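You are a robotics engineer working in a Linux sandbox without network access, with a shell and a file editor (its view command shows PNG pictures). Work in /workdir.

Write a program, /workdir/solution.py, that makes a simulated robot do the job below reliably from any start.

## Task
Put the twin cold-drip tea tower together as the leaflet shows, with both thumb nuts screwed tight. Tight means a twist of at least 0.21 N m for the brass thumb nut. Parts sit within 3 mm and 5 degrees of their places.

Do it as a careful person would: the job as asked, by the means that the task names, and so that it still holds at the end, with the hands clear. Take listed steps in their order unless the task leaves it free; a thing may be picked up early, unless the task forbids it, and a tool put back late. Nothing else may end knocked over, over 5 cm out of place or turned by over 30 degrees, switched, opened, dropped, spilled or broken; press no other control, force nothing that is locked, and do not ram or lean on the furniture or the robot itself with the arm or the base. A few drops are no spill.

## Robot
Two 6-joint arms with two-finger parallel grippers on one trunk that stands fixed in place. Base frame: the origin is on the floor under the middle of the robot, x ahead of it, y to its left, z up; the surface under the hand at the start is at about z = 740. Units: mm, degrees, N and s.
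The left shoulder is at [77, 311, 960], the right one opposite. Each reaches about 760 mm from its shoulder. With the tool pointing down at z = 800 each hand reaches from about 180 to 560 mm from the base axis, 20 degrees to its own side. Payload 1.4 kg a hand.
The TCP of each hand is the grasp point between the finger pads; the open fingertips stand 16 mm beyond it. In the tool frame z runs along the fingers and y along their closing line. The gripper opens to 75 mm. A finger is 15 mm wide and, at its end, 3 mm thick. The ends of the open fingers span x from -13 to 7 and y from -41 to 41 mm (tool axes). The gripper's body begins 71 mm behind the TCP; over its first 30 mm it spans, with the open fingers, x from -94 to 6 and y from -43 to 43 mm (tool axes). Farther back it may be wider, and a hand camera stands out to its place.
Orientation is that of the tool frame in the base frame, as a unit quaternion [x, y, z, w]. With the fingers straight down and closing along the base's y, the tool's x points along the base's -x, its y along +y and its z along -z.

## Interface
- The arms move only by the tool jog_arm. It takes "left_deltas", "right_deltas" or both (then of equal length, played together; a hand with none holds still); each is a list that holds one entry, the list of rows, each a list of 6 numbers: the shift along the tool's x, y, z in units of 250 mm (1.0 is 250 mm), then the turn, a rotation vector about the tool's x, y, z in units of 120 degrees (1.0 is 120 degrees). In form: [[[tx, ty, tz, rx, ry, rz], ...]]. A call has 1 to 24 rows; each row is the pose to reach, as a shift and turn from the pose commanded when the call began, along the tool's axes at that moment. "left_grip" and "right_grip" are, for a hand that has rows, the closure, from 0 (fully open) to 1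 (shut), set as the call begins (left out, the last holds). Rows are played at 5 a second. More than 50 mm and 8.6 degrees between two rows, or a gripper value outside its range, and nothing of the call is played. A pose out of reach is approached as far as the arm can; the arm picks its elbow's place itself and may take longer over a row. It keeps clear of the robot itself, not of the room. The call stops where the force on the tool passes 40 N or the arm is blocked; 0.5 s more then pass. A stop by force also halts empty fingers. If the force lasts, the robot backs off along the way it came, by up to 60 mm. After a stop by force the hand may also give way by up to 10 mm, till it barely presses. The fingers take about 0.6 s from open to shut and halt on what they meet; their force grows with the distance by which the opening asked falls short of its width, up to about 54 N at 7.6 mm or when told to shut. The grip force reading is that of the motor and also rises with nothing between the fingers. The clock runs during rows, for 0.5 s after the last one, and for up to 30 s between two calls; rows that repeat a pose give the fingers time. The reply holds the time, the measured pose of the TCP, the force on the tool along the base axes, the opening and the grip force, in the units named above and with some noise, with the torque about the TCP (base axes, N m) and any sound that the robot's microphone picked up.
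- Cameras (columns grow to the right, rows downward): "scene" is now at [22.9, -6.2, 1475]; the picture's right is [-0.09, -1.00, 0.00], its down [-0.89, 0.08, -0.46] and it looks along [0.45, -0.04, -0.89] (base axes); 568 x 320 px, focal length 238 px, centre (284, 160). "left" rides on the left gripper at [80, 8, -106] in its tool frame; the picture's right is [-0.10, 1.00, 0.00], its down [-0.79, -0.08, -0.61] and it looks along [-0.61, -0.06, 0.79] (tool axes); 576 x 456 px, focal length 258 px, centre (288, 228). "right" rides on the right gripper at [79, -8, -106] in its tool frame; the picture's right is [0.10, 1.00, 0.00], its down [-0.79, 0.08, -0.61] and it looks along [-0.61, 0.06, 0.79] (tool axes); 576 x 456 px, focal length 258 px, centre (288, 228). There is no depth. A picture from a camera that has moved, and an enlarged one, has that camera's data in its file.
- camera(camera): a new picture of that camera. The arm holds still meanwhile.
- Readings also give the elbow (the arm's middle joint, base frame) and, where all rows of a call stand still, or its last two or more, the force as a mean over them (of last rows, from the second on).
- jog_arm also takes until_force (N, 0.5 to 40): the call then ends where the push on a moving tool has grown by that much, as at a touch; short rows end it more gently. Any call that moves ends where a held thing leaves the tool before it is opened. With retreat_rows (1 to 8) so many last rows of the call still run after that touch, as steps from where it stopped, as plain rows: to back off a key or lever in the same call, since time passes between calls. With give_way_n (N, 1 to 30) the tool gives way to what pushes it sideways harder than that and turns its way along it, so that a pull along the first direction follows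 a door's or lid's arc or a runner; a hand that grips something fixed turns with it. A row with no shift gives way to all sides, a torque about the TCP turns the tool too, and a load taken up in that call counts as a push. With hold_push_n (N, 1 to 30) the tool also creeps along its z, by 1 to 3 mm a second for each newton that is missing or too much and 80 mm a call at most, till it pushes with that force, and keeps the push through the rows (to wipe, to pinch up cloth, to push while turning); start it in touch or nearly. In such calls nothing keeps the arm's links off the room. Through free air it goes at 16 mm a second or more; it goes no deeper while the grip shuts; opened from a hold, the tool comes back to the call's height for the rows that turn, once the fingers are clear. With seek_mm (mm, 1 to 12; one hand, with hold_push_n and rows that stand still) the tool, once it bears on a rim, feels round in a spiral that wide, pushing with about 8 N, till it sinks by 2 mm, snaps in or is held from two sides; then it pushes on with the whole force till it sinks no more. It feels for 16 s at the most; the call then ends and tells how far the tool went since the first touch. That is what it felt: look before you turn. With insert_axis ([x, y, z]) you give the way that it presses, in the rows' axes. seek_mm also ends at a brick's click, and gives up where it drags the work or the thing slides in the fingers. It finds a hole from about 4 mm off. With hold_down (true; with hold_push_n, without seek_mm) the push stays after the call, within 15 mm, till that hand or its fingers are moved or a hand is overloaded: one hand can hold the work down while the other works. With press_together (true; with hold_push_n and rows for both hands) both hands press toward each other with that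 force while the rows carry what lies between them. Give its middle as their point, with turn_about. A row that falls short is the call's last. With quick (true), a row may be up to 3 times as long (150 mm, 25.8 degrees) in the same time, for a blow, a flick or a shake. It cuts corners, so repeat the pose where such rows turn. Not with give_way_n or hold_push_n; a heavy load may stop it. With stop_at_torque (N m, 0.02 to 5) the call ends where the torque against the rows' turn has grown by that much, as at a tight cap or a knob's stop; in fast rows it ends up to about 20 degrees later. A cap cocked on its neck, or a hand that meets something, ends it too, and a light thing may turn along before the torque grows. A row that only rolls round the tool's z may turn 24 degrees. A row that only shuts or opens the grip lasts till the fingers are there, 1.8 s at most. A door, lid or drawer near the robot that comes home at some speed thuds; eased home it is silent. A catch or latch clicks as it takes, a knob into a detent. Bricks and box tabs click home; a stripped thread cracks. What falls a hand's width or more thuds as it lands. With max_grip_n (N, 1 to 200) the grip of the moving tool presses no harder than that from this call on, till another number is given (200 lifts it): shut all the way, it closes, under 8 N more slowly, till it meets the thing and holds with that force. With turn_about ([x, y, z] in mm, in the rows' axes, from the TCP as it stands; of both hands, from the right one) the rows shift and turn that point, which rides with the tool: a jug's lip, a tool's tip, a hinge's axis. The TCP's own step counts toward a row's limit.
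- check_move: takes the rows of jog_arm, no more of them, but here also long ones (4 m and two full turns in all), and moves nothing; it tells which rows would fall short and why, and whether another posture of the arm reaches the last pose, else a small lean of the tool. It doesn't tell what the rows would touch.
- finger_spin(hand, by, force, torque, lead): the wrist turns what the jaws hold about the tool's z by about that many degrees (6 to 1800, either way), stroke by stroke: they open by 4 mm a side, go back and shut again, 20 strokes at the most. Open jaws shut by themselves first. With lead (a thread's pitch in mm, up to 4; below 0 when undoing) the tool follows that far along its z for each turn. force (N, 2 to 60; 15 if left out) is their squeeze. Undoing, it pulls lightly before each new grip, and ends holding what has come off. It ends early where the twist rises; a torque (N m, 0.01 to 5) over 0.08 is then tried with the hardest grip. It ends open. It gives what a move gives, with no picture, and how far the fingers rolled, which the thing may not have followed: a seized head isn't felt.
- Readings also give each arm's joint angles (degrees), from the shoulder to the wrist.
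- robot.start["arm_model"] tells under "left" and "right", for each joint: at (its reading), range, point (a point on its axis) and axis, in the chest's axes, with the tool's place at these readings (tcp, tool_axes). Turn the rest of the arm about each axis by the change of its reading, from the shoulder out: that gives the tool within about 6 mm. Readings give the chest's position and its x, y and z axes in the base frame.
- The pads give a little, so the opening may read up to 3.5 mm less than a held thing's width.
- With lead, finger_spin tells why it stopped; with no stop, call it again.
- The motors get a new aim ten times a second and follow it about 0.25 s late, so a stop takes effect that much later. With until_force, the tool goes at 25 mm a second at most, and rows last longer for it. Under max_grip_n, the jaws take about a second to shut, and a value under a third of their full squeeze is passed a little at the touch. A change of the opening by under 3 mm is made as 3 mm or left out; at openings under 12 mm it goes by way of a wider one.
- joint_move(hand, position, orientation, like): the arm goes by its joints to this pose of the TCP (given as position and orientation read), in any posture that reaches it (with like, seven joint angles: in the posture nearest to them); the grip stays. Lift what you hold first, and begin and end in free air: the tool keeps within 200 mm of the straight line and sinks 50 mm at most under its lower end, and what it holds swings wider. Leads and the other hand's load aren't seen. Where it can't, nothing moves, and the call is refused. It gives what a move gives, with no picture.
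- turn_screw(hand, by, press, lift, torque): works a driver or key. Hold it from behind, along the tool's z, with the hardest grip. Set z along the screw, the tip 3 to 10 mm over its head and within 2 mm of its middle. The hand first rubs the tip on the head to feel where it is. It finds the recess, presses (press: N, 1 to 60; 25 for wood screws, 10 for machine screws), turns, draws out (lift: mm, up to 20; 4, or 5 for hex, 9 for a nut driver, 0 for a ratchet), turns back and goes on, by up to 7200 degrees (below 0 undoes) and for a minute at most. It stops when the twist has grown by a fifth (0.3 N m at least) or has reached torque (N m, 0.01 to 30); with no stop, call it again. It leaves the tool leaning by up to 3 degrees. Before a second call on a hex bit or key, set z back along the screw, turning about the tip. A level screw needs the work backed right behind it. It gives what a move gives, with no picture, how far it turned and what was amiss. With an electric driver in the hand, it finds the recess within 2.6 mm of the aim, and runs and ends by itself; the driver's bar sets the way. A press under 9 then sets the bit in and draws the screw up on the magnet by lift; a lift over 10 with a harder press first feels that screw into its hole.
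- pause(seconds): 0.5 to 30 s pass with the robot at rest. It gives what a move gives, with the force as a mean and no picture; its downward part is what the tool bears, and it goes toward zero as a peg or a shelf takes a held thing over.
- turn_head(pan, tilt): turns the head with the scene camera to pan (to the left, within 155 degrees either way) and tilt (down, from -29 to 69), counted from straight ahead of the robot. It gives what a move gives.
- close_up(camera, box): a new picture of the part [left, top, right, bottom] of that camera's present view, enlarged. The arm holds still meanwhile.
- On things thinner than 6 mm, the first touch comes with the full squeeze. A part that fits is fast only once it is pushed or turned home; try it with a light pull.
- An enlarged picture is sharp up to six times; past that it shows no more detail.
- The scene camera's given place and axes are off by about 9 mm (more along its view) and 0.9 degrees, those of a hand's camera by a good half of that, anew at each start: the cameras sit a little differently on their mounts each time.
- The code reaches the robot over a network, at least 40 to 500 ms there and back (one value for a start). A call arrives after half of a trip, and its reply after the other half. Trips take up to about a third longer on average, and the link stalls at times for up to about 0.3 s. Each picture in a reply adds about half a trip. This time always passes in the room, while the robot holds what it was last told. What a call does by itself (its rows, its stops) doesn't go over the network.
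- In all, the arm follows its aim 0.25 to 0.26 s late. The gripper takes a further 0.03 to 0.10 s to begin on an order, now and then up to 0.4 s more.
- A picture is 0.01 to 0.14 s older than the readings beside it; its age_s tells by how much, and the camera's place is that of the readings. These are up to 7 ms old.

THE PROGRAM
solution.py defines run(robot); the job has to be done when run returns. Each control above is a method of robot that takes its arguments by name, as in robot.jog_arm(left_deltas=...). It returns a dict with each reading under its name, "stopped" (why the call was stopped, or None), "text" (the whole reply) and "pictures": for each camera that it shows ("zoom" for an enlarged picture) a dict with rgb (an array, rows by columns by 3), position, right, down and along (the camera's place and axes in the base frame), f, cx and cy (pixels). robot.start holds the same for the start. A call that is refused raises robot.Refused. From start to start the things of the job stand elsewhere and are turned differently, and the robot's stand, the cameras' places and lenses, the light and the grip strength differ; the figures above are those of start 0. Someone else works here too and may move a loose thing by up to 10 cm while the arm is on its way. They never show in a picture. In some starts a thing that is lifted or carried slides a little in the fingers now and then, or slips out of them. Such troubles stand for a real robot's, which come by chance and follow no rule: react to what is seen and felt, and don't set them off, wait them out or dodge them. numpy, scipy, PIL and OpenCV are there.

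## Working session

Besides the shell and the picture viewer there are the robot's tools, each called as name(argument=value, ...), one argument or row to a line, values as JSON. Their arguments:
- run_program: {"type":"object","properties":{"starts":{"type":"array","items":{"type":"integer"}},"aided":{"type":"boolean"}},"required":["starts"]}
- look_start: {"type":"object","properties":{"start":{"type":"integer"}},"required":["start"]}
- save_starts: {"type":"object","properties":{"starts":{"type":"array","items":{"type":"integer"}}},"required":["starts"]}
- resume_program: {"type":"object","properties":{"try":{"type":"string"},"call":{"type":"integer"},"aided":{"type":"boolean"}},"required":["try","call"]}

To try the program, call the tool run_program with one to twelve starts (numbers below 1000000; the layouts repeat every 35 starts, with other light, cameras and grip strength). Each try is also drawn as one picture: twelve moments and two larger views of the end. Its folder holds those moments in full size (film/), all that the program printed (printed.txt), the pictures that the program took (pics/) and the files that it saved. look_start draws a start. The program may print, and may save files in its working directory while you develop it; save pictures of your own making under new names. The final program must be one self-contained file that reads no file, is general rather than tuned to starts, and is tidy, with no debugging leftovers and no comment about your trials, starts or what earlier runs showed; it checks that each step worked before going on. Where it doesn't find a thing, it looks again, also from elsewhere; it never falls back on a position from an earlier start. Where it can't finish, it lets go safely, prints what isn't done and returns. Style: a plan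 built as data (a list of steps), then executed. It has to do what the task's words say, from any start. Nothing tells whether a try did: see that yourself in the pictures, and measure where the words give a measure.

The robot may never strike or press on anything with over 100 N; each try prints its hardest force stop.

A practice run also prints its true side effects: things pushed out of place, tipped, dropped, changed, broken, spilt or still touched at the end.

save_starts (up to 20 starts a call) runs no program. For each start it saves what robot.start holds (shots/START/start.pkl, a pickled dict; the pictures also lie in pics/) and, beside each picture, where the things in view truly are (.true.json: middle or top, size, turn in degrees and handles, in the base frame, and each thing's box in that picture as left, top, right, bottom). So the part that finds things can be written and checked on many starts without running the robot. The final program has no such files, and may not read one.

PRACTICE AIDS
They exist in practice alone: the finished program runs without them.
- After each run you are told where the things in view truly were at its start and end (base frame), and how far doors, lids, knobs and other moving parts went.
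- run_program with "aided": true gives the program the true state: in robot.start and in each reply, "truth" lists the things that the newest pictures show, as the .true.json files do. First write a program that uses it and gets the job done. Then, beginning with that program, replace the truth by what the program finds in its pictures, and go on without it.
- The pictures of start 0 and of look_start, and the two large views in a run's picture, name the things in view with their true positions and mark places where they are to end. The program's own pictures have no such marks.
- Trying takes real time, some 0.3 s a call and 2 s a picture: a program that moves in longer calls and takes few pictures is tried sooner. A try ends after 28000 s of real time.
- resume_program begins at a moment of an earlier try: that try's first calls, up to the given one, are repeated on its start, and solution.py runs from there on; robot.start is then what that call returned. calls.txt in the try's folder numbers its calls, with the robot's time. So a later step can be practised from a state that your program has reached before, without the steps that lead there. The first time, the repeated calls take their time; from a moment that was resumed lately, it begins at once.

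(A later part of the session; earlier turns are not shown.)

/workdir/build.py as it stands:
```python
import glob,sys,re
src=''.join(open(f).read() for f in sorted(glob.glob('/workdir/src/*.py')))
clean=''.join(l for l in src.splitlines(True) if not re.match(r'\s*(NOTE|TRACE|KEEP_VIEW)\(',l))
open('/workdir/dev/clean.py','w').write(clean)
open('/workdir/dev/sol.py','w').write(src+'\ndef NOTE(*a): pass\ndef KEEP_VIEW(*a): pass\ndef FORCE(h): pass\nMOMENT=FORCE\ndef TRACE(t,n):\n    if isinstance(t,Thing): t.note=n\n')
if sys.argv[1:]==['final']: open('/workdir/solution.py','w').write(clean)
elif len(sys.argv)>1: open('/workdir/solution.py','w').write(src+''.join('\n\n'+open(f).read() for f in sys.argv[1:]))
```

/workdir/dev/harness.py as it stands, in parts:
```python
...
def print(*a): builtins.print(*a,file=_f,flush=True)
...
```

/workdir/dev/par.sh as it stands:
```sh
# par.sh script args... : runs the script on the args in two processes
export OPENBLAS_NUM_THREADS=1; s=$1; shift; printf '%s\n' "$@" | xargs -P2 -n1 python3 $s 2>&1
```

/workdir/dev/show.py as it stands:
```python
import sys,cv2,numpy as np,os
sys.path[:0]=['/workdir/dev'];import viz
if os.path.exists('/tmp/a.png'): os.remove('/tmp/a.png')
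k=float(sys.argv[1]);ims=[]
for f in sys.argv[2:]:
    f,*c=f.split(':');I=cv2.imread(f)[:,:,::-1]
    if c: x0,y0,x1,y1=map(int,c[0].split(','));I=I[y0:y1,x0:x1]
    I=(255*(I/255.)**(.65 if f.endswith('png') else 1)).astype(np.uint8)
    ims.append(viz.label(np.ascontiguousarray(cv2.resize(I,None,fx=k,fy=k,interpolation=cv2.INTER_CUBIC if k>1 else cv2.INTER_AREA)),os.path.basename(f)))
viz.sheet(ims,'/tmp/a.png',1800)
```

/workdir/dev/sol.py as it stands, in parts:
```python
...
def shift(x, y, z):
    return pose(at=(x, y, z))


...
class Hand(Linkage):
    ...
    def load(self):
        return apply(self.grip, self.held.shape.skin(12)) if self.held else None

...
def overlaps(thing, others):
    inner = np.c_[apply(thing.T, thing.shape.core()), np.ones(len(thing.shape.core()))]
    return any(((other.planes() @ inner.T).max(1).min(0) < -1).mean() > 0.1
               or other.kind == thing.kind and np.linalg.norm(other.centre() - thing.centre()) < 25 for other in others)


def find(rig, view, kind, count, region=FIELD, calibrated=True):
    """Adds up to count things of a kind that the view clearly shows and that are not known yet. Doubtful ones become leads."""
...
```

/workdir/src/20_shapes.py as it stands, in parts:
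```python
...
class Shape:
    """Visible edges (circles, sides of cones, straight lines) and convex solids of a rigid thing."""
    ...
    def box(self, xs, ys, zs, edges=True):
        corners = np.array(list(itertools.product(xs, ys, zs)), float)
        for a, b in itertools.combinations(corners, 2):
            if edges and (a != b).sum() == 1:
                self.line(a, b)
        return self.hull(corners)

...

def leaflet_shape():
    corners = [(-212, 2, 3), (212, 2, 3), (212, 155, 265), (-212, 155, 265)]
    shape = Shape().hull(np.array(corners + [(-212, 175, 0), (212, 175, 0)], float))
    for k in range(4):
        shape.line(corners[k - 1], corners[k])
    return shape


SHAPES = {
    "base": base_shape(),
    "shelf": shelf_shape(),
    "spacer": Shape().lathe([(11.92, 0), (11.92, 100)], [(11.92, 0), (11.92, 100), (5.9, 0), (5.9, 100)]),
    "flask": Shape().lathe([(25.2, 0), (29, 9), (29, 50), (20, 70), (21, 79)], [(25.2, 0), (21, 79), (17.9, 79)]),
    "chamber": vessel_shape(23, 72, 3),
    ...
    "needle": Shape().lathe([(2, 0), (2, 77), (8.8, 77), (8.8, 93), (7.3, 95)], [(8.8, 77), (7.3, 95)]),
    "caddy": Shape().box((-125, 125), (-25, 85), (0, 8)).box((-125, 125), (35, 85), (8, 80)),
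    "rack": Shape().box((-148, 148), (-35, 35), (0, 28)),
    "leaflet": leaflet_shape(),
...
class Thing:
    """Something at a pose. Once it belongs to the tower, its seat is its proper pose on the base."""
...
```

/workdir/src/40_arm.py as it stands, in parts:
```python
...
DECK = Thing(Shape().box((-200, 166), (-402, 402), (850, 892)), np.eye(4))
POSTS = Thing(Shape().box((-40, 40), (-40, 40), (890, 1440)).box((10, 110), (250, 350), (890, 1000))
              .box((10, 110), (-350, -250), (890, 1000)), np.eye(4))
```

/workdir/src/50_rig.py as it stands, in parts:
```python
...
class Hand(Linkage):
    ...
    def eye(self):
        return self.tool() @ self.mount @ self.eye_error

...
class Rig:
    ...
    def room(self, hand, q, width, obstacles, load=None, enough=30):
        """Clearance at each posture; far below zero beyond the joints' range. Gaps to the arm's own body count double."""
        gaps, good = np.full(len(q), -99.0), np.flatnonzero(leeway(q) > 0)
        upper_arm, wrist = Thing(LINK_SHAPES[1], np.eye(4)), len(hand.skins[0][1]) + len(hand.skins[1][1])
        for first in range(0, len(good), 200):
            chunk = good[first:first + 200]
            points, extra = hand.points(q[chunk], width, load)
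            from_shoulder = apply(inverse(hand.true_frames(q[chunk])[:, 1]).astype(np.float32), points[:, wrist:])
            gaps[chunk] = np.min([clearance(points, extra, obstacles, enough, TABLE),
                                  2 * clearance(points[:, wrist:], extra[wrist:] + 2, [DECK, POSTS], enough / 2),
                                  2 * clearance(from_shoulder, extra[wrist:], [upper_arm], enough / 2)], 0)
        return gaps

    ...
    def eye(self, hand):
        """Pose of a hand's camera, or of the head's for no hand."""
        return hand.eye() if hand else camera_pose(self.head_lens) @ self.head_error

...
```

```bash
cd /workdir; cat dev/t_short2.py; export OPENBLAS_NUM_THREADS=1; python3 - <<'E'
import pickle,numpy as np
for d,a,b in (('177',516,527),('179',798,808),('188',506,516)):
    log=pickle.load(open('runs/033_start%s/log.pkl'%d,'rb'))
    for n in range(a,b):
        name,kw,r=log[n]
        if name=='jog_arm':
            t=r['text'];print(d,n,len(kw.get('left_deltas',kw.get('right_deltas'))[0]),kw.get('left_grip'),r['left_position'],r['left_width'],t[:t.find('t:')][:260].replace('\n',' | '))
E
grep -E "^  #5(0[0-9]|1[0-9]|2[0-9]) (grasp|drag)" runs/033_start177/out.txt runs/033_start188/out.txt | cut -c1-200 | head
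```

```text
from off import *
rig=rig_of(sorted(glob.glob('runs/030_start153/ck_*'))[0]);data=pickle.load(open('/tmp/short.pkl','rb'));H={h.name:h for h in rig.hands};P=[]
def dist(p,lo,hi): d=np.maximum(lo-p,p-hi);return (np.linalg.norm(np.maximum(d,0),axis=-1)+np.minimum(d.max(-1),0))
for bad,name,T,w0,w1,run,n,k in data:
    h=H[name];F=np.vstack([s+(0,sd*w0/2,0) for sd,s in zip(SIDES,h.finger_skins)]);L=np.vstack([F,h.body.skin(15)]);p=apply(T,L);p[:,1]*=h.side
    m=(p[:,0]<215)&(p[:,2]<930)&(p[:,1]<500)
    if m.any(): P.append((bad,p[m],L[m],run,n,k,name[0],w0))
B=np.array([p[0] for p in P])
if __name__=='__main__':
  for box in [(160,450,850),(160,450,800),(160,450,760),(160,430,800)]:
    lo,hi=np.array([-200,-box[1],box[2]]),np.array([box[0],box[1],892]);D=[dist(p[1],lo,hi) for p in P];M=np.array([d.min() for d in D])
    print(box,'FAIL',' '.join('%s:%d'%(P[k][3],M[k]) for k in np.flatnonzero(B)))
    seen=set()
    for k in np.argsort(np.where(B,99,M))[:400]:
        if P[k][3] not in seen and len(seen)<7: seen.add(P[k][3]);j=D[k].argmin();print('    ok %.0f'%M[k],*P[k][3:],P[k][1][j].round(),P[k][2][j].round())
177 516 10 None [267.0, -106.2, 1033.8] 36.6 
177 519 24 0.0 [227.0, 440.0, 841.8] 74.6 
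177 520 3 0.0 [202.4, 444.0, 833.9] 74.6 
177 522 9 None [25.9, 499.0, 1013.4] 74.6 
179 798 10 None [437.2, -88.0, 1028.4] 36.1 
179 801 24 0.0 [476.6, 531.7, 1181.7] 75.0 
179 802 15 0.0 [205.3, 447.8, 840.3] 75.0 
179 804 9 None [25.2, 497.6, 1013.2] 75.0 
188 506 16 1.0 [205.1, 225.3, 818.9] 0.0 
188 509 4 None [181.4, 216.8, 803.2] 0.0 
188 510 9 None [172.6, 213.9, 794.5] 0.0 
188 511 9 None [170.8, 213.2, 792.4] 0.0 
188 512 6 None [170.0, 212.3, 790.5] 0.0 
188 514 24 None [74.3, 505.9, 986.3] 0.0 
188 515 4 None [26.6, 498.1, 1013.4] 0.0 
runs/033_start177/out.txt:  #518 grasp left -3.37 5.90 [184.86 317.8 748.49] [14 56 6] 28.00 [82.82 0 19.3] [595 475 740]
runs/033_start177/out.txt:  #528 grasp left -1.59 5.90 [184.86 317.8 748.49] [14 56 6] 28.00 [82.82 0 19.3] [595 475 740]
runs/033_start188/out.txt:  #505 drag left 3.95 -35 20 48 120 [71.69 6.72 0] 6
runs/033_start188/out.txt:  #505 drag right -14.81 -70 -60 30 0 [71.69 6.72 0] 0
runs/033_start188/out.txt:  #524 drag left 2.77 -35 20 48 120 [71.58 7.74 -0] 4
runs/033_start188/out.txt:  #524 drag right -14.82 -70 -60 30 0 [71.58 7.74 -0] 0
```

```bash
cd /workdir; python3 - <<'E'
import sys,re;sys.path[:0]=['dev'];from ed import sub
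sub('40_arm.py','''POSTS = Thing(''','''TRUNK = Thing(''','''Shape().box((-40, 40), (-40, 40), (890, 1440)).box((10, 110), (250, 350), (890, 1000))
              .box((10, 110), (-350, -250), (890, 1000)), np.eye(4))''','''Shape().box((-200, 161), (-434, 434), (788, 892)).box((-40, 40), (-40, 40), (890, 1440))
              .box((10, 110), (250, 350), (890, 1000)).box((10, 110), (-350, -250), (890, 1000)), np.eye(4))''')
sub('50_rig.py','[DECK, POSTS]','[DECK, TRUNK]')
sub('20_shapes.py','''def leaflet_shape():''','''def caddy_shape():
    shape = Shape().box((-125, 125), (-25, 85), (0, 8)).box((-125, 125), (35, 85), (8, 80))
    for x in (-90, -30, 30, 90):
        shape.box((x - 6, x + 6), (-6, 6), (8, 25), edges=False)
    return shape


def leaflet_shape():''','''Shape().box((-125, 125), (-25, 85), (0, 8)).box((-125, 125), (35, 85), (8, 80)),
    "rack"''','''caddy_shape(),
    "rack"''')
E
python3 build.py; cat dev/t_plan.py; python3 - <<'E'
import sys;sys.path[:0]=['dev']
from off import *
c=Thing(SHAPES['caddy'],np.eye(4),'caddy');t=Thing(SHAPES['spacer'],shift(30,0,8),'spacer');print(overlaps(t,[c]))
E
time bash dev/par.sh dev/t_plan.py 2 4 13 16 19 23 29 3 14 21
```

```text
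# dry run of the planner on surveyed rigs
from off import *
def pitch(T): return np.degrees(np.arctan2(np.hypot(*T[:2,2]),-T[2,2]))*np.sign(-T[2,0])
from tr import truth
def world(s):
    st=pickle.load(open(f'/workdir/shots/{s}/start.pkl','rb'))
    class R: start=st
    rig=Rig(R);out=[]
    for t in truth(s):
        k=t['name'].split()[-1]
        if k=='needle': continue
        if t['tilt']==0 or k=='shelf': out.append(Thing(SHAPES[k],shift(*t['centre'][:2],t['centre'][2]-t['size'][2]/2)@spin(2,t['yaw']*DEG),k))
    sp=[t for t in out if t.kind=='spacer'];C=pose(sp[0].T[:3,:3],np.mean([t.T[:3,3] for t in sp],0)-8*UP)
    out+=[Thing(SHAPES['caddy'],C,'caddy')]+[Thing(SHAPES[k],C@shift(*p),k) for k,*p in CADDY_PLACES if k!='spacer']
    rig.things=out;rig.base=b=[t for t in out if t.kind=='base'][0];b.seat=np.eye(4);b.T=b.T@spin(2,np.pi*(b.T[0,0]>0))
    old=[Thing(t.shape,t.T) for t in out]
    class M: bare_around=lambda p:clearance((p*(1,1,0)+(TABLE+15)*UP).reshape(-1,1,3),np.zeros(1),old,60).reshape(p.shape[:-1])
    rig.map=M
    return rig

def shuffle(rig,seed):
    # a new layout: small parts thrown anew among the big ones, big ones jittered
    rng=np.random.default_rng(seed);cad=caddy_of(rig);load=[t for t in rig.loose() if in_caddy(cad,t)];shelves=[t for t in rig.things if t.kind=='shelf']
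    small=[t for t in movable(rig) if t.kind!='shelf'];groups=[[rig.base],[cad]+load,shelves]+[[t] for t in rig.things if t.kind=='rack']+[[t] for t in small]
    placed=[t for t in rig.things if t.kind=='leaflet']
    for g in groups:
        for k in range(3000):
            c=g[0].centre()*(1,1,0);big=g[0].kind in BULKY;w=min(1,30/(k+1)) if g[0] is rig.base else 1
            to=c+rng.normal(size=3)*(25,40,0)*w*(1+k/300) if big else np.array([rng.uniform(200,560),rng.uniform(-480,480),0])
            M=shift(*to)@spin(2,rng.normal()*10*DEG)@shift(*-c)
            if not big and min(np.hypot(to[0]-60,abs(to[1])-300),999)>560: continue
            P=np.vstack([apply(M@t.T,t.shape.skin(15)) for t in g])
            if P[:,0].min()>150 and (not placed or clearance(P[None],np.zeros(len(P)),placed,40)[0]>22): break
        for t in g: t.T=M@t.T
        placed+=g
    old=[Thing(t.shape,t.T) for t in rig.things if t.kind in BULKY and t.kind!='shelf']+[Thing(Shape().box((-125,125),(-62,62),(0,30)),pose(shelves[0].T[:3,:3],np.mean([t.T[:3,3]*(1,1,0) for t in shelves],0)+TABLE*UP))]
    class M: bare_around=lambda p:np.minimum(clearance((p*(1,1,0)+(TABLE+15)*UP).reshape(-1,1,3),np.zeros(1),old,60).reshape(p.shape[:-1]),np.minimum(p[...,0]-180,530-np.abs(p[...,1])))
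    rig.map=M
def dry(rig):
    o=[]
    for h in rig.hands: h.q=h.aim=PARKED
    rig.travel=rig.look=lambda *a,**k:None
    def tk(rig,p,g):
        h=g.hand;h.held=p;p.T=g.source@g.pick@inverse(g.place);h.grip=inverse(g.place)
        o.append('%s%s:%s%d%s/%.0f'%(p.kind[:2],'~'*(not standing(g.source)),h.name[0],round(pitch(g.place)),'@%d'%round(abs(g.place[0,3]),-1) if p.kind=='shelf' else '',g.ease))
    def pd(rig,h,T): h.held.T=T;h.held=None;o[-1]=o[-1].upper()+'>(%d,%d)'%tuple(T[:2,3])
    def lg(rig,h): h.held=None
    def cs(rig,v,p,st): p.seat=shift(st.x,0,st.z);return True
    def do(rig,p):
        if p.kind!='shelf' or p.centre()[0]>270: raise Trouble('nohand')
        h,_,_,pull=plan_drag(rig,p);p.T=moved(p.T,pull-11*unit(pull));o.append('DRAG')
    sol.take,sol.put_down,sol.let_go,sol.check_seat,sol.draw_out=tk,pd,lg,cs,do
    sol.raise_hand=sol.follow_tower=sol.enter=sol.bring_home=lambda *a:1
    sol.NOTE=lambda *a:a[0]=='blocker' and o.append('BLOCKER')
    bring_forward(rig,None)
    for st in PLAN[2:]:
        seat=shift(st.x,0,st.z);T=rig.base.T@seat
        if st.action is screw_tight:
            n=built(rig,'nut',st);n.seat=seat;n.T=T
            try: h,tools,w=plan_stroke(rig,n,NUT_OPENING);o.append('S:%s%d/%d'%(h.name[0],pitch(tools[0]),STROKE_STEP*(len(tools)-1)))
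            except Trouble: o.append('S:XXXX')
            continue
        try: fit_part(rig,st)
        except Trouble as t:
            c=[t for t in rig.loose() if t.kind==st.kind];o.append(st.kind[:2]+(':XXXX%s'%[p.centre()[:2].astype(int).tolist() for p in c] if c else ':none'))
            p=c[0] if c else Thing(SHAPES[st.kind],T,st.kind);rig.things+=[p]*(not c);p.T=T;p.seat=seat
    return o
def load(run):
    if '.' in run: rig=world(int(run.split('.')[0]));shuffle(rig,int(run.replace('.','')));return rig
    return world(int(run)) if run.isdigit() else rig_of(sorted(glob.glob(run+'/ck_*'))[0])
if __name__=='__main__':
  for run in sys.argv[1:]:
    rig=load(run);t0=time.time();o=dry(rig)
    if not os.environ.get('ALL'): o=[w for w in o if w!=w.lower() and not (w[:2]=='S:' and 'X' not in w) or w.endswith(('/0','/1','/2'))]
    print(run[-12:],int(run.split('start')[-1].split('.')[0])%35,rig.base.T[:2,3].astype(int),round(heading(rig.base.T)/DEG),' '.join(o),'%.0fs'%(time.time()-t0),flush=True)
False
4 4 [460  27] -105 FL:L-10/3>(345,200) DRAG 22s
2 2 [368 -29] -125 sh:XXXX[[192, 308]] LI:R-40/9>(420,-400) 23s
13 13 [321 -54] 141 sh:XXXX[[189, 239]] 20s
16 16 [355 -81] 96 DRAG 23s
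19 19 [440 -42] 155 DRAG 21s
23 23 [445  65] -162 DRAG 22s
3 3 [247 -32] 102 SH:L0@80/9>(420,475) LI:R-40/9>(445,-200) 22s
29 29 [341 -84] 179 DRAG 26s
14 14 [ 350 -140] 90 FI:R-40/7>(545,-50) LI:R0/12>(395,-350) 20s
21 21 [343 -34] 91 FI:R0/12>(395,-275) 20s
real	1m52.919s
user	3m39.062s
sys	0m5.059s
```

```bash
cd /workdir; export OPENBLAS_NUM_THREADS=1; cat dev/t_short.py | head -30; cd dev; python3 - <<'E'
from t_short2 import *
E
cd ..; sed -i 's/for box in \[.*\]:/for box in [(161,434,788),(161,434,800),(161,434,815)]:/' dev/t_short2.py; PYTHONPATH=dev python3 dev/t_short2.py; grep -E "drag left|at grasp" runs/033_start188/out.txt | sed -n '11,26p' | cut -c1-100
```

```text
from off import *
import re
data=[]
for run in sorted(glob.glob('runs/03[03]*/log.pkl')):
    log=pickle.load(open(run,'rb'));aim={}
    for n,(name,kw,r) in enumerate(log):
        if name=='joint_move': aim[kw['hand']]=pose(Rotation.from_quat(kw['orientation']).as_matrix(),kw['position'])
        if name!='jog_arm': continue
        h='right' if 'right_deltas' in kw else 'left';rows=np.float64(kw[h+'_deltas'][0]);t=r['text']
        if aim.get(h) is None: continue
        P=aim[h]@pose(Rotation.from_rotvec(rows[:,3:]*120*DEG).as_matrix(),rows[:,:3]*250);aim[h]=P[-1]
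        w0=next(log[k][2][h+'_width'] for k in range(n-1,-1,-1) if h+'_width' in log[k][2]);w1=r[h+'_width'];bad=[]
        if r['stopped']: aim[h]=None;continue
        if 'out of reach' in t:
            aim[h]=None;s=t[t.find('out of reach'):].split('\n')[0];bad=[int(x)-1 for x in re.findall(r'\d+',s[s.find(':'):s.find('(')])]
            if '179' in run and n<860: print(n,s[45:200])
            P=P[:bad[0]+1]
        for k,T in enumerate(P):
            if T[0,3]<330 and T[2,3]<1000: data.append((k in bad,h,T,w0,w1,run[14:17],n,k))
pickle.dump(data,open('/tmp/short.pkl','wb'));print(len(data),sum(d[0] for d in data))
  #483 at grasp [0.19 0.62 -1 -0.2 0.07 0.09]
  #505 drag left 3.95 -35 20 48 120 [71.69 6.72 0] 6
  #524 drag left 2.77 -35 20 48 120 [71.58 7.74 -0] 4
  #542 drag left 0.40 -35 40 56 140 [71.58 7.74 -0] 4
  #560 drag left 0.93 -70 40 56 140 [71.59 7.66 -0] 4
  #580 drag left 0.05 -70 0 40 280 [71.59 7.65 -0] 4
  #597 drag left 0.75 -35 40 56 140 [71.58 7.8 0] 4
  #615 drag left 2.71 -35 20 48 120 [71.59 7.66 -0] 4
  #635 drag left 2.76 -35 20 48 120 [71.58 7.76 -0] 4
  #653 drag left 0.22 -70 0 40 280 [71.58 7.74 -0] 4
  #671 drag left 0.79 -35 40 56 140 [71.57 7.82 0] 4
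  #689 drag left 2.71 -35 20 48 120 [71.53 8.19 -0] 4
  #708 drag left 2.57 -70 0 40 280 [71.52 8.26 -0] 4
  #715 at grasp [1.27 0.24 0.84 0.07 -0.36 0.35]
  #728 at grasp [1.76 0.42 0.69 -0.03 0.08 -0.43]
  #778 at grasp [-1.25 0.31 -0.59 0.25 0.01 0.43]Traceback (most recent call last):
  File "<stdin>", line 1, in <module>
  File "/workdir/dev/t_short2.py", line 2, in <module>
    rig=rig_of(sorted(glob.glob('runs/030_start153/ck_*'))[0]);data=pickle.load(open('/tmp/short.pkl','rb'));H={h.name:h for h in rig.hands};P=[]
               ~~~~~~~~~~~~~~~~~~~~~~~~~~~~~~~~~~~~~~~~~~~^^^
IndexError: list index out of range
Traceback (most recent call last):
  File "/workdir/dev/t_short2.py", line 1, in <module>
    from off import *
  File "/workdir/dev/off.py", line 3, in <module>
    import sol
  File "/workdir/dev/sol.py", line 14, in <module>
    import cv2
ModuleNotFoundError: No module named 'cv2'
```

```bash
cd /workdir; export OPENBLAS_NUM_THREADS=1; python3 dev/t_short2.py
```

```text
(161, 434, 788) FAIL 153:-1 153:0 153:-1 163:-5 166:-2 177:-2 177:-4 177:-1 177:-3 177:-1 177:-8 177:-8 177:-8 177:-8 177:-1 177:-1 177:-8 179:-4 179:-10 179:-14 179:-14 179:-10 179:-14 179:-7 179:-10 179:-14 179:-10 179:-10 179:-14 188:-2 188:0 188:-2 188:0 188:0 188:-3 188:-1 188:-2 188:1 188:-2 188:0
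    ok -12 143 917 5 r 75.2 [119. 412. 880.] [  80.   12. -104.]
    ok -5 164 166 0 r 75.1 [131. 429. 886.] [  80.   12. -104.]
    ok -2 188 622 7 l 0.0 [159. 198. 791.] [-13.  -4.  10.]
    ok -1 153 498 6 l 0.0 [159. 248. 789.] [-13.   4.  10.]
    ok 1 166 531 2 l 75.0 [162. 101. 862.] [  5. -62. -54.]
    ok 2 163 513 14 l 36.4 [163. 115. 873.] [-13. -22.  10.]
    ok 2 191 810 8 r 75.0 [163. 433. 855.] [ -3. -62. -68.]
(161, 434, 800) FAIL 153:4 153:2 153:4 163:-5 166:-2 177:-2 177:-4 177:-1 177:0 177:-1 177:-8 177:-8 177:-8 177:-8 177:-1 177:-1 177:-8 179:-4 179:-10 179:-14 179:-14 179:-10 179:-14 179:-7 179:-10 179:-14 179:-10 179:-10 179:-14 188:4 188:4 188:3 188:6 188:4 188:2 188:3 188:3 188:5 188:3 188:3
    ok -12 143 917 5 r 75.2 [119. 412. 880.] [  80.   12. -104.]
    ok -5 164 165 4 r 75.1 [131. 429. 886.] [  80.   12. -104.]
    ok 0 188 154 11 r 22.4 [161.  59. 884.] [  6.  43. -90.]
    ok 1 166 531 2 l 75.0 [162. 101. 862.] [  5. -62. -54.]
    ok 2 163 513 14 l 36.4 [163. 115. 873.] [-13. -22.  10.]
    ok 2 191 810 8 r 75.0 [163. 433. 855.] [ -3. -62. -68.]
    ok 2 177 586 6 l 74.6 [141. 436. 829.] [ 6. 37. 16.]
(161, 434, 815) FAIL 153:11 153:9 153:10 163:-5 166:-2 177:-2 177:-1 177:1 177:7 177:0 177:-5 177:-5 177:-5 177:-5 177:-1 177:0 177:-5 179:-4 179:-10 179:-14 179:-14 179:-10 179:-14 179:-7 179:-10 179:-14 179:-10 179:-10 179:-14 188:10 188:12 188:10 188:11 188:9 188:10 188:10 188:11 188:9 188:10 188:11
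    ok -12 143 917 4 r 75.2 [119. 412. 880.] [  80.   12. -104.]
    ok -5 164 165 4 r 75.1 [131. 429. 886.] [  80.   12. -104.]
    ok 0 188 154 11 r 22.4 [161.  59. 884.] [  6.  43. -90.]
    ok 1 166 531 3 l 75.0 [162. 101. 862.] [  5. -62. -54.]
    ok 2 163 513 14 l 36.4 [163. 115. 873.] [-13. -22.  10.]
    ok 2 191 810 8 r 75.0 [163. 433. 855.] [ -3. -62. -68.]
    ok 2 177 586 6 l 74.6 [141. 436. 829.] [ 6. 37. 16.]
```

```bash
cd /workdir; awk -F'[# ]' '$2>=500 && $2<=735' runs/033_start188/truth.txt | grep shelf | head; grep -E "^  #7(1|2)[0-9] " runs/033_start188/out.txt | grep -v locate | cut -c1-150; python3 dev/show.py 0.8 $(ls runs/033_start188/v/07[12]*confirm.jpg | sed -n 2p)
```

```text
#662 walnut shelf [190.0, 239.0, 758.0] -83.0 0
#716 walnut shelf [218.0, 246.0, 758.0] -68.0 0
#729 walnut shelf [217.0, 246.0, 758.0] -68.0 0
#730 walnut shelf [215.0, 246.0, 792.0] -68.0 1
#732 walnut shelf [324.0, -47.0, 1026.0] -41.0 4
#733 walnut shelf [323.0, -52.0, 1021.0] -39.0 2
  #711 confirm sh:0.96/58 | sh:0.95/116
  #711 confirmed [-0.12 -0.23 -0.5 -0.63 -0.07 0.04]
  #715 at grasp [1.27 0.24 0.84 0.07 -0.36 0.35]
  #720 confirm sh:0.90/124 | sh:0.93/104
  #720 confirmed [3.66 31.83 0.34 -0.01 0.17 15.68]
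  #720 grasp left 2.29 7.35 [219.45 249.32 751.89] [14 56 6] 36.00 [-76.47 0 18.85] [321.82 -49.41 974]
  #724 confirm sh:0.89/84 | sh:0.93/98
  #724 confirmed [1.01 0.18 0.28 0.13 -0.3 0.14]
  #728 at grasp [1.76 0.42 0.69 -0.03 0.08 -0.43]
  #729 shut [2.17 0.78 0.62 -0.27 0.28 -0.26] 55.10
```

View /tmp/a.png

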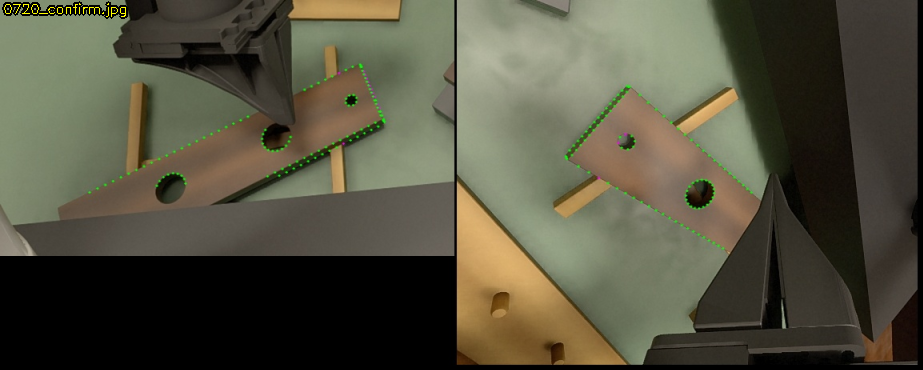

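```bash
cd /workdir && wc -l src/* && cat src/70_grasps.py
```

```text
   108 src/10_geometry.py
   224 src/20_shapes.py
   269 src/30_fitting.py
   111 src/40_arm.py
   406 src/50_rig.py
   241 src/60_survey.py
   225 src/65_calibration.py
   241 src/70_grasps.py
   430 src/80_skills.py
   136 src/90_plan.py
  2391 total


# ---------------------------------------------------------------------------- choosing grasps

class Hold(NamedTuple):
    height: float     # of the grasp point on the part
    width: float      # of the part there
    depth: float      # how far beyond the TCP the grasp point lies on the fingers


class Manner(NamedTuple):
    """How a kind of part is handled."""
    holds: tuple      # best first
    lift: float       # how far the part is raised straight up from where it rests
    play: float       # how far off its lower end may be as it enters
    hover: float = 5  # how far over the mouth it is lined up


MANNERS = {
    "spacer": Manner((Hold(86, 24, 0), Hold(72, 24, 0), Hold(76, 24, 10)), 50, 1.2),
    "flask": Manner((Hold(40, 58, 3),), 40, 0.9),
    "shelf": Manner((Hold(9, 56, 6), Hold(14, 56, 6)), 40, 0.7, 9),
    "chamber": Manner((Hold(60, 46, 0), Hold(46, 46, 0)), 45, 1.5),
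    "filter": Manner((Hold(61, 13, 5), Hold(60, 13, 13)), 40, 0.8),
    "nut": Manner((Hold(13.5, 30, 6), Hold(11, 30, 9)), 40, 0.6),
    "tank": Manner((Hold(76, 56, 0), Hold(58, 56, 0)), 45, 1.5),
    "lid": Manner((Hold(18.5, 57, 6),), 40, 0.9),
    "needle": Manner((Hold(90.5, 18, 6), Hold(87, 18, 12)), 95, 1.0),
}
SHELF_HOLDS = (-121, -60, -30, 0, 30, 50, 65, 80)
TRESTLE = Shape().box((-130, 130), (-70, 70), (-30, 0))
SWEEP = Shape().box((-95, 60), (-50, 50), (-170, 16))
REVERSIBLE = ("spacer", "nut", "shelf")
STANDOFF = 70.0
STROKE_STEP = 7.2     # degrees between the tool poses of a stroke around a nut


class Grasp(NamedTuple):
    merit: float
    ease: float
    hand: Hand
    hold: Hold
    source: np.ndarray    # the part's pose where it is taken
    pick: np.ndarray      # the tool's pose on the part there, in the part's frame
    back: np.ndarray      # the direction from which the hand comes
    target: np.ndarray    # the part's pose where it is left
    place: np.ndarray     # the tool's pose on the part there


def opening_for(hold):
    return min(FULL_WIDTH, hold.width + 20)


def leaning(hold, pitch):
    """The tool's pose on a part with the fingers closing across it, leaning by the pitch."""
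    return shift(0, 0, hold.height) @ spin(1, np.pi - pitch * DEG) @ shift(0, 0, -hold.depth)


@functools.cache
def tool_poses(hand, kind, hold):
    """Rows of tool poses on a part, which differ within a row by a symmetry of the part, and the merit of each row."""
    flat = kind == "shelf"
    xs, pitches = np.array(list(itertools.product(SHELF_HOLDS if flat else [0], range(-40, 65, 4) if flat else range(-170, 190, 10)))).T
    rows, skin = moved(leaning(hold, pitches), np.outer(xs, (1, 0, 0))), hand.body.skin(15)
    merits = -2 * MANNERS[kind].holds.index(hold) - 3 * (pitches < 0) - np.abs(pitches - 35) / 30 - 0.12 * np.abs(xs)
    free = clearance(apply(rows, skin), np.zeros(len(skin)), [Thing(SHAPES[kind], np.eye(4))], 30) > 6
    return spin(2, np.arange(0, 360, 180 if flat else 15) * DEG) @ rows[free, None], merits[free]


def ease(rig, hand, tools, stops, obstacles):
    """How comfortably the hand works around each tool pose; not above zero where it cannot.

    A stop is an offset from the poses, the opening there, and the least room that it needs."""
    score, stances = np.full(len(tools), 12.0), [hand.angles_for(moved(tools, offset)) for offset, _, _ in stops]
    for q in stances:
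        score = np.minimum(score, leeway(q) - 2)
    for q, (_, opening, least) in zip(stances, stops):
        alive = np.flatnonzero(score > 0)
        room = rig.room(hand, q[alive], opening, obstacles, enough=14) - least
        score[alive] = np.minimum(score[alive], room if least > 0 else np.where(room > 0, 12, room))
    return score


def ease_of_leaving(rig, hand, tools, opening, obstacles):
    """Ease of the free hand's way to or from the tool poses, along its fingers or from above, and that way."""
    ways = np.array([-tools[:, :3, 2], 0 * tools[:, :3, 2] + UP])
    scores = np.array([ease(rig, hand, tools, [(share * STANDOFF * way + 4 * UP, opening, 2) for share in (0.25, 0.6, 1)], obstacles)
                       for way in ways]) - [[0], [0.5]]
    return scores.max(0), ways[scores.argmax(0), np.arange(len(tools))]


def ease_of_visit(rig, hand, tools, rise, width, opening, obstacles):
    """Ease of taking or leaving a part at the tool poses and of carrying it over the rise, and the free hand's way."""
    stops = [(0 * UP, opening, -1), (7 * UP, opening, 2)] + [(z * UP, width, 2) for z in np.linspace(rise, 0, int(rise / 35) + 1, False)]
    score, ways = ease(rig, hand, tools, stops, obstacles), np.zeros((len(tools), 3))
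    alive = np.flatnonzero(score > 0)
    if len(alive):
        leaving, ways[alive] = ease_of_leaving(rig, hand, tools[alive], opening, obstacles)
        score[alive] = np.minimum(score[alive], leaving)
    return score, ways


class Site:
    """A pose at which a part is taken or left, with the ease of every hand's every hold there."""

    def __init__(self, rig, part, T, rise, taking=True, partners=()):
        """With partners, only the rows of tool poses that serve at one of those sites are tried."""
        self.kind, self.T, self.eases, self.ways = part.kind, T, {}, {}
        obstacles = [thing for thing in rig.things if thing is not part]
        if part.kind == "shelf" and T[2, 3] < TABLE + 40:
            obstacles.append(Thing(TRESTLE, T))
        for key in itertools.product(rig.hands, MANNERS[part.kind].holds):
            hand, hold = key
            tools = T @ tool_poses(hand, part.kind, hold)[0]
            tried = np.abs(tools[..., 2, 1]) < 0.26
            if partners:
                tried &= np.max([partner.eases[key].max(1) for partner in partners], 0)[:, None] > 0
            self.eases[key], self.ways[key] = np.zeros(tried.shape), np.zeros(tried.shape + (3,))
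            if tried.any():
                opening = opening_for(hold) if taking else hold.width + 12
                self.eases[key][tried], self.ways[key][tried] = ease_of_visit(rig, hand, tools[tried], rise, hold.width, opening, obstacles)

    def scope(self):
        """The sum of all eases."""
        return sum(np.maximum(eases, 0).sum() for eases in self.eases.values())


def best_grasp(rig, source, target):
    """The best way to take a part at one site and leave it at another, or None. A rig that has had to retry varies its choice."""
    found = []
    for (hand, hold), picks in source.eases.items():
        places, (holds, merits) = target.eases[hand, hold], tool_poses(hand, source.kind, hold)
        worst = np.minimum(picks[:, :, None], places[:, None])
        if worst.max() > 0:
            starts, ends = hand.angles_for(source.T @ holds)[:, :, None], hand.angles_for(target.T @ holds)[:, None]
            pairs = 2 * worst + 0.3 * (picks[:, :, None] + places[:, None]) + merits[:, None, None]
            pairs -= np.abs(starts - ends).max(-1) + 1.5 * np.abs(ends[..., 4] - np.pi / 2)
            pairs += rig.variety * rig.random.normal(size=(len(pairs), 1, pairs.shape[2]))
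            row, i, j = np.unravel_index(np.where(worst > 0, pairs, -np.inf).argmax(), pairs.shape)
            found.append(Grasp(pairs[row, i, j], worst[row, i, j], hand, hold, source.T, holds[row, i],
                               source.ways[hand, hold][row, i], target.T, holds[row, j]))
    return max(found, key=lambda grasp: grasp.merit, default=None)


def frames_of(part):
    """The poses by which a resting part may be reckoned: either end up if both are alike, and with y level if it lies."""
    frames = [part.T]
    if part.kind in REVERSIBLE:
        frames.append(part.T @ moved(spin(1, np.pi), 2 * part.shape.centre()))
        frames = [T for T in frames if T[2, 2] > -0.5]
    return [T if part.kind == "shelf" or standing(T) else T @ spin(2, np.arctan2(T[2, 1], T[2, 0])) for T in frames]


def free_places(rig, part, lying=False):
    """Poses in which a part can be left on bare table, the roomiest and handiest first."""
    poses = [T for T in resting_poses(part.kind, lying)[::5 if part.kind == "shelf" or lying else 1] if (abs(T[2, 2]) < 0.3) == lying]
    spots = np.array(list(itertools.product(range(220, 600, 25), range(-475, 500, 25), [0])), float)
    poses = moved(np.array(poses)[:, None], spots).reshape(-1, 4, 4)
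    poses[:, 2, 3] -= apply(poses, np.vstack(part.shape.corners))[..., 2].min(1) - TABLE
    skin = apply(poses, part.shape.skin(20))
    room = np.minimum(rig.map.bare_around(skin).min(1) + 12, clearance(skin, np.zeros(skin.shape[1]), [t for t in rig.things if t is not part], 70))
    merits = room - 0.15 * np.hypot(poses[:, 0, 3] - 390, np.abs(poses[:, 1, 3]) - 170)
    return poses[[k for k in np.argsort(-merits) if room[k] > 18]]


class Option(NamedTuple):
    merit: float
    ease: float
    part: Thing
    grasp: Grasp


def halts(rig, part, site, goal):
    """Options for moving a part to a handier place on the table. Those that leave the goal out of reach have no ease."""
    options = []
    for lying in [False] * (part.kind != "needle") + [True] * (part.kind == "needle" or part.kind in TOPPLES and not standing(site.T)):
        places = free_places(rig, part, lying)
        axes = places[:, :3, 0] * places[:, :1, 0] if part.kind == "shelf" else places[:, :3, 2]
        for T in places[distinct(np.c_[places[:, :3, 3], 350 * axes], 110, 45)]:
            halt = Site(rig, part, T, MANNERS[part.kind].lift, True, [site, goal])
            legs = best_grasp(rig, site, halt), best_grasp(rig, halt, goal)
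            if all(legs):
                options.append(Option(min(leg.merit for leg in legs) - 6, min(leg.ease for leg in legs), part, legs[0]))
                if options[-1].ease > 6 or sum(option.ease > 0 for option in options) > 7:
                    return options
            elif legs[0] and legs[0].ease > 2 and np.linalg.norm(T[:3, 3] - site.T[:3, 3]) > 60:
                options.append(Option(legs[0].merit - 100 - 0.1 * np.hypot(T[0, 3] - 400, T[1, 3]), 0, part, legs[0]))
    return options


def plan_transfer(rig, parts, seat, rise):
    """The best option for taking one of the parts to the seat, or else to a handier place on the table, or None."""
    sites = [(part, Site(rig, part, T, MANNERS[part.kind].lift)) for part in parts for T in frames_of(part)]
    grasps = [(part, best_grasp(rig, site, Site(rig, part, seat, rise, False, [site]))) for part, site in sites]
    options = [Option(grasp.merit, grasp.ease, part, grasp) for part, grasp in grasps if grasp]
    for part, site in sorted(sites, key=lambda entry: -entry[1].scope()):
        if site.scope() and all(option.ease <= (6 if part.kind == "shelf" else 3.5) for option in options):
            options += halts(rig, part, site, Site(rig, part, seat, rise, False))
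    return max(options, key=lambda option: option.merit, default=None)


def plan_drag(rig, shelf):
    """A hand, its pose with the shut fingertips just behind a shelf, its way there, and the pull that draws the shelf out."""
    others, out = [thing for thing in rig.things if thing is not shelf], unit(shelf.T[:3, 1] * (1, 1, 0) * shelf.T[0, 1])
    skin, found = apply(shelf.T, shelf.shape.skin(15)), []
    gaps = clearance(skin + np.outer(range(10, 70, 10), out)[:, None], np.zeros(len(skin)), others, 20)
    pull = (12 + 10 * np.cumprod(gaps > 6).sum()) * out
    along, swing, lean, roll = np.array(list(itertools.product((-70, -35, 0, 35, 70), range(-60, 61, 20), (30, 40, 48, 56), range(0, 360, 20)))).T
    tips = shelf.centre() + np.outer(along, shelf.T[:3, 0]) - 45 * out
    tools = moved(spin(2, swing * DEG) @ spin(1, np.pi + lean * DEG) @ spin(2, roll * DEG) @ shift(0, 0, -16), tips)
    for hand in rig.hands:
        eases, ways = ease_of_leaving(rig, hand, tools, 0, rig.things)
        eases = np.min([eases, ease(rig, hand, tools, [(0 * UP, 0, 0), (6 * UP, 0, 3)], rig.things),
                        ease(rig, hand, tools, [(pull / 2, 0, 0), (pull, 0, 0), (pull + 30 * UP, 0, 3)], others)], 0)
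        best = np.argmax(np.where(eases > 0, eases - np.abs(along) / 20 - np.abs(swing) / 40 + rig.variety * rig.random.normal(size=len(eases)), -99))
        NOTE("drag", hand.name, eases[best], along[best], swing[best], lean[best], roll[best], pull, int((eases > 0).sum()))
        found.append((eases[best], hand, tools[best], ways[best], pull))
    best = max(found, key=lambda entry: entry[0])
    if best[0] <= 0 or pull[0] < 25:
        raise Trouble("no hand can take the shelf or draw it out")
    return best[1:]


def plan_stroke(rig, nut, opening):
    """The hand and the tool poses of the longest clockwise stroke around a nut, and the way to its first pose."""
    obstacles, found = [thing for thing in rig.things if thing is not nut], []
    for hand, pitch in itertools.product(rig.hands, range(30, 100, 10)):
        tools = rig.base.T @ nut.seat @ spin(2, np.arange(0, -360, -STROKE_STEP) * DEG) @ leaning(MANNERS["nut"].holds[0], pitch)
        eases, q = ease(rig, hand, tools, [(0 * UP, opening, 0), (8 * UP, opening, 2)], obstacles), hand.angles_for(tools)
        good = (eases > 3) & (np.abs(q - np.roll(q, 1, 0)).max(1) < 15 * DEG)
        if good.any():
            leaving, ways = ease_of_leaving(rig, hand, moved(tools, 6 * UP), opening, obstacles)
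            onward = (np.arange(len(tools))[:, None] + np.arange(20)) % len(tools)
            runs = np.cumprod(good[onward], 1) * (leaving > 1)[:, None]
            merits = (runs * (1.4 + 0.03 * eases[onward])).sum(1) - abs(pitch - 50) / 12 + rig.variety * rig.random.normal()
            first = merits.argmax()
            found.append((merits[first], hand, tools[onward[first][runs[first] > 0]], ways[first]))
    found = [entry for entry in found if len(entry[2]) > 4]
    if not found:
        raise Trouble("no hand can turn the nut")
    return max(found, key=lambda entry: entry[0])[1:]
```

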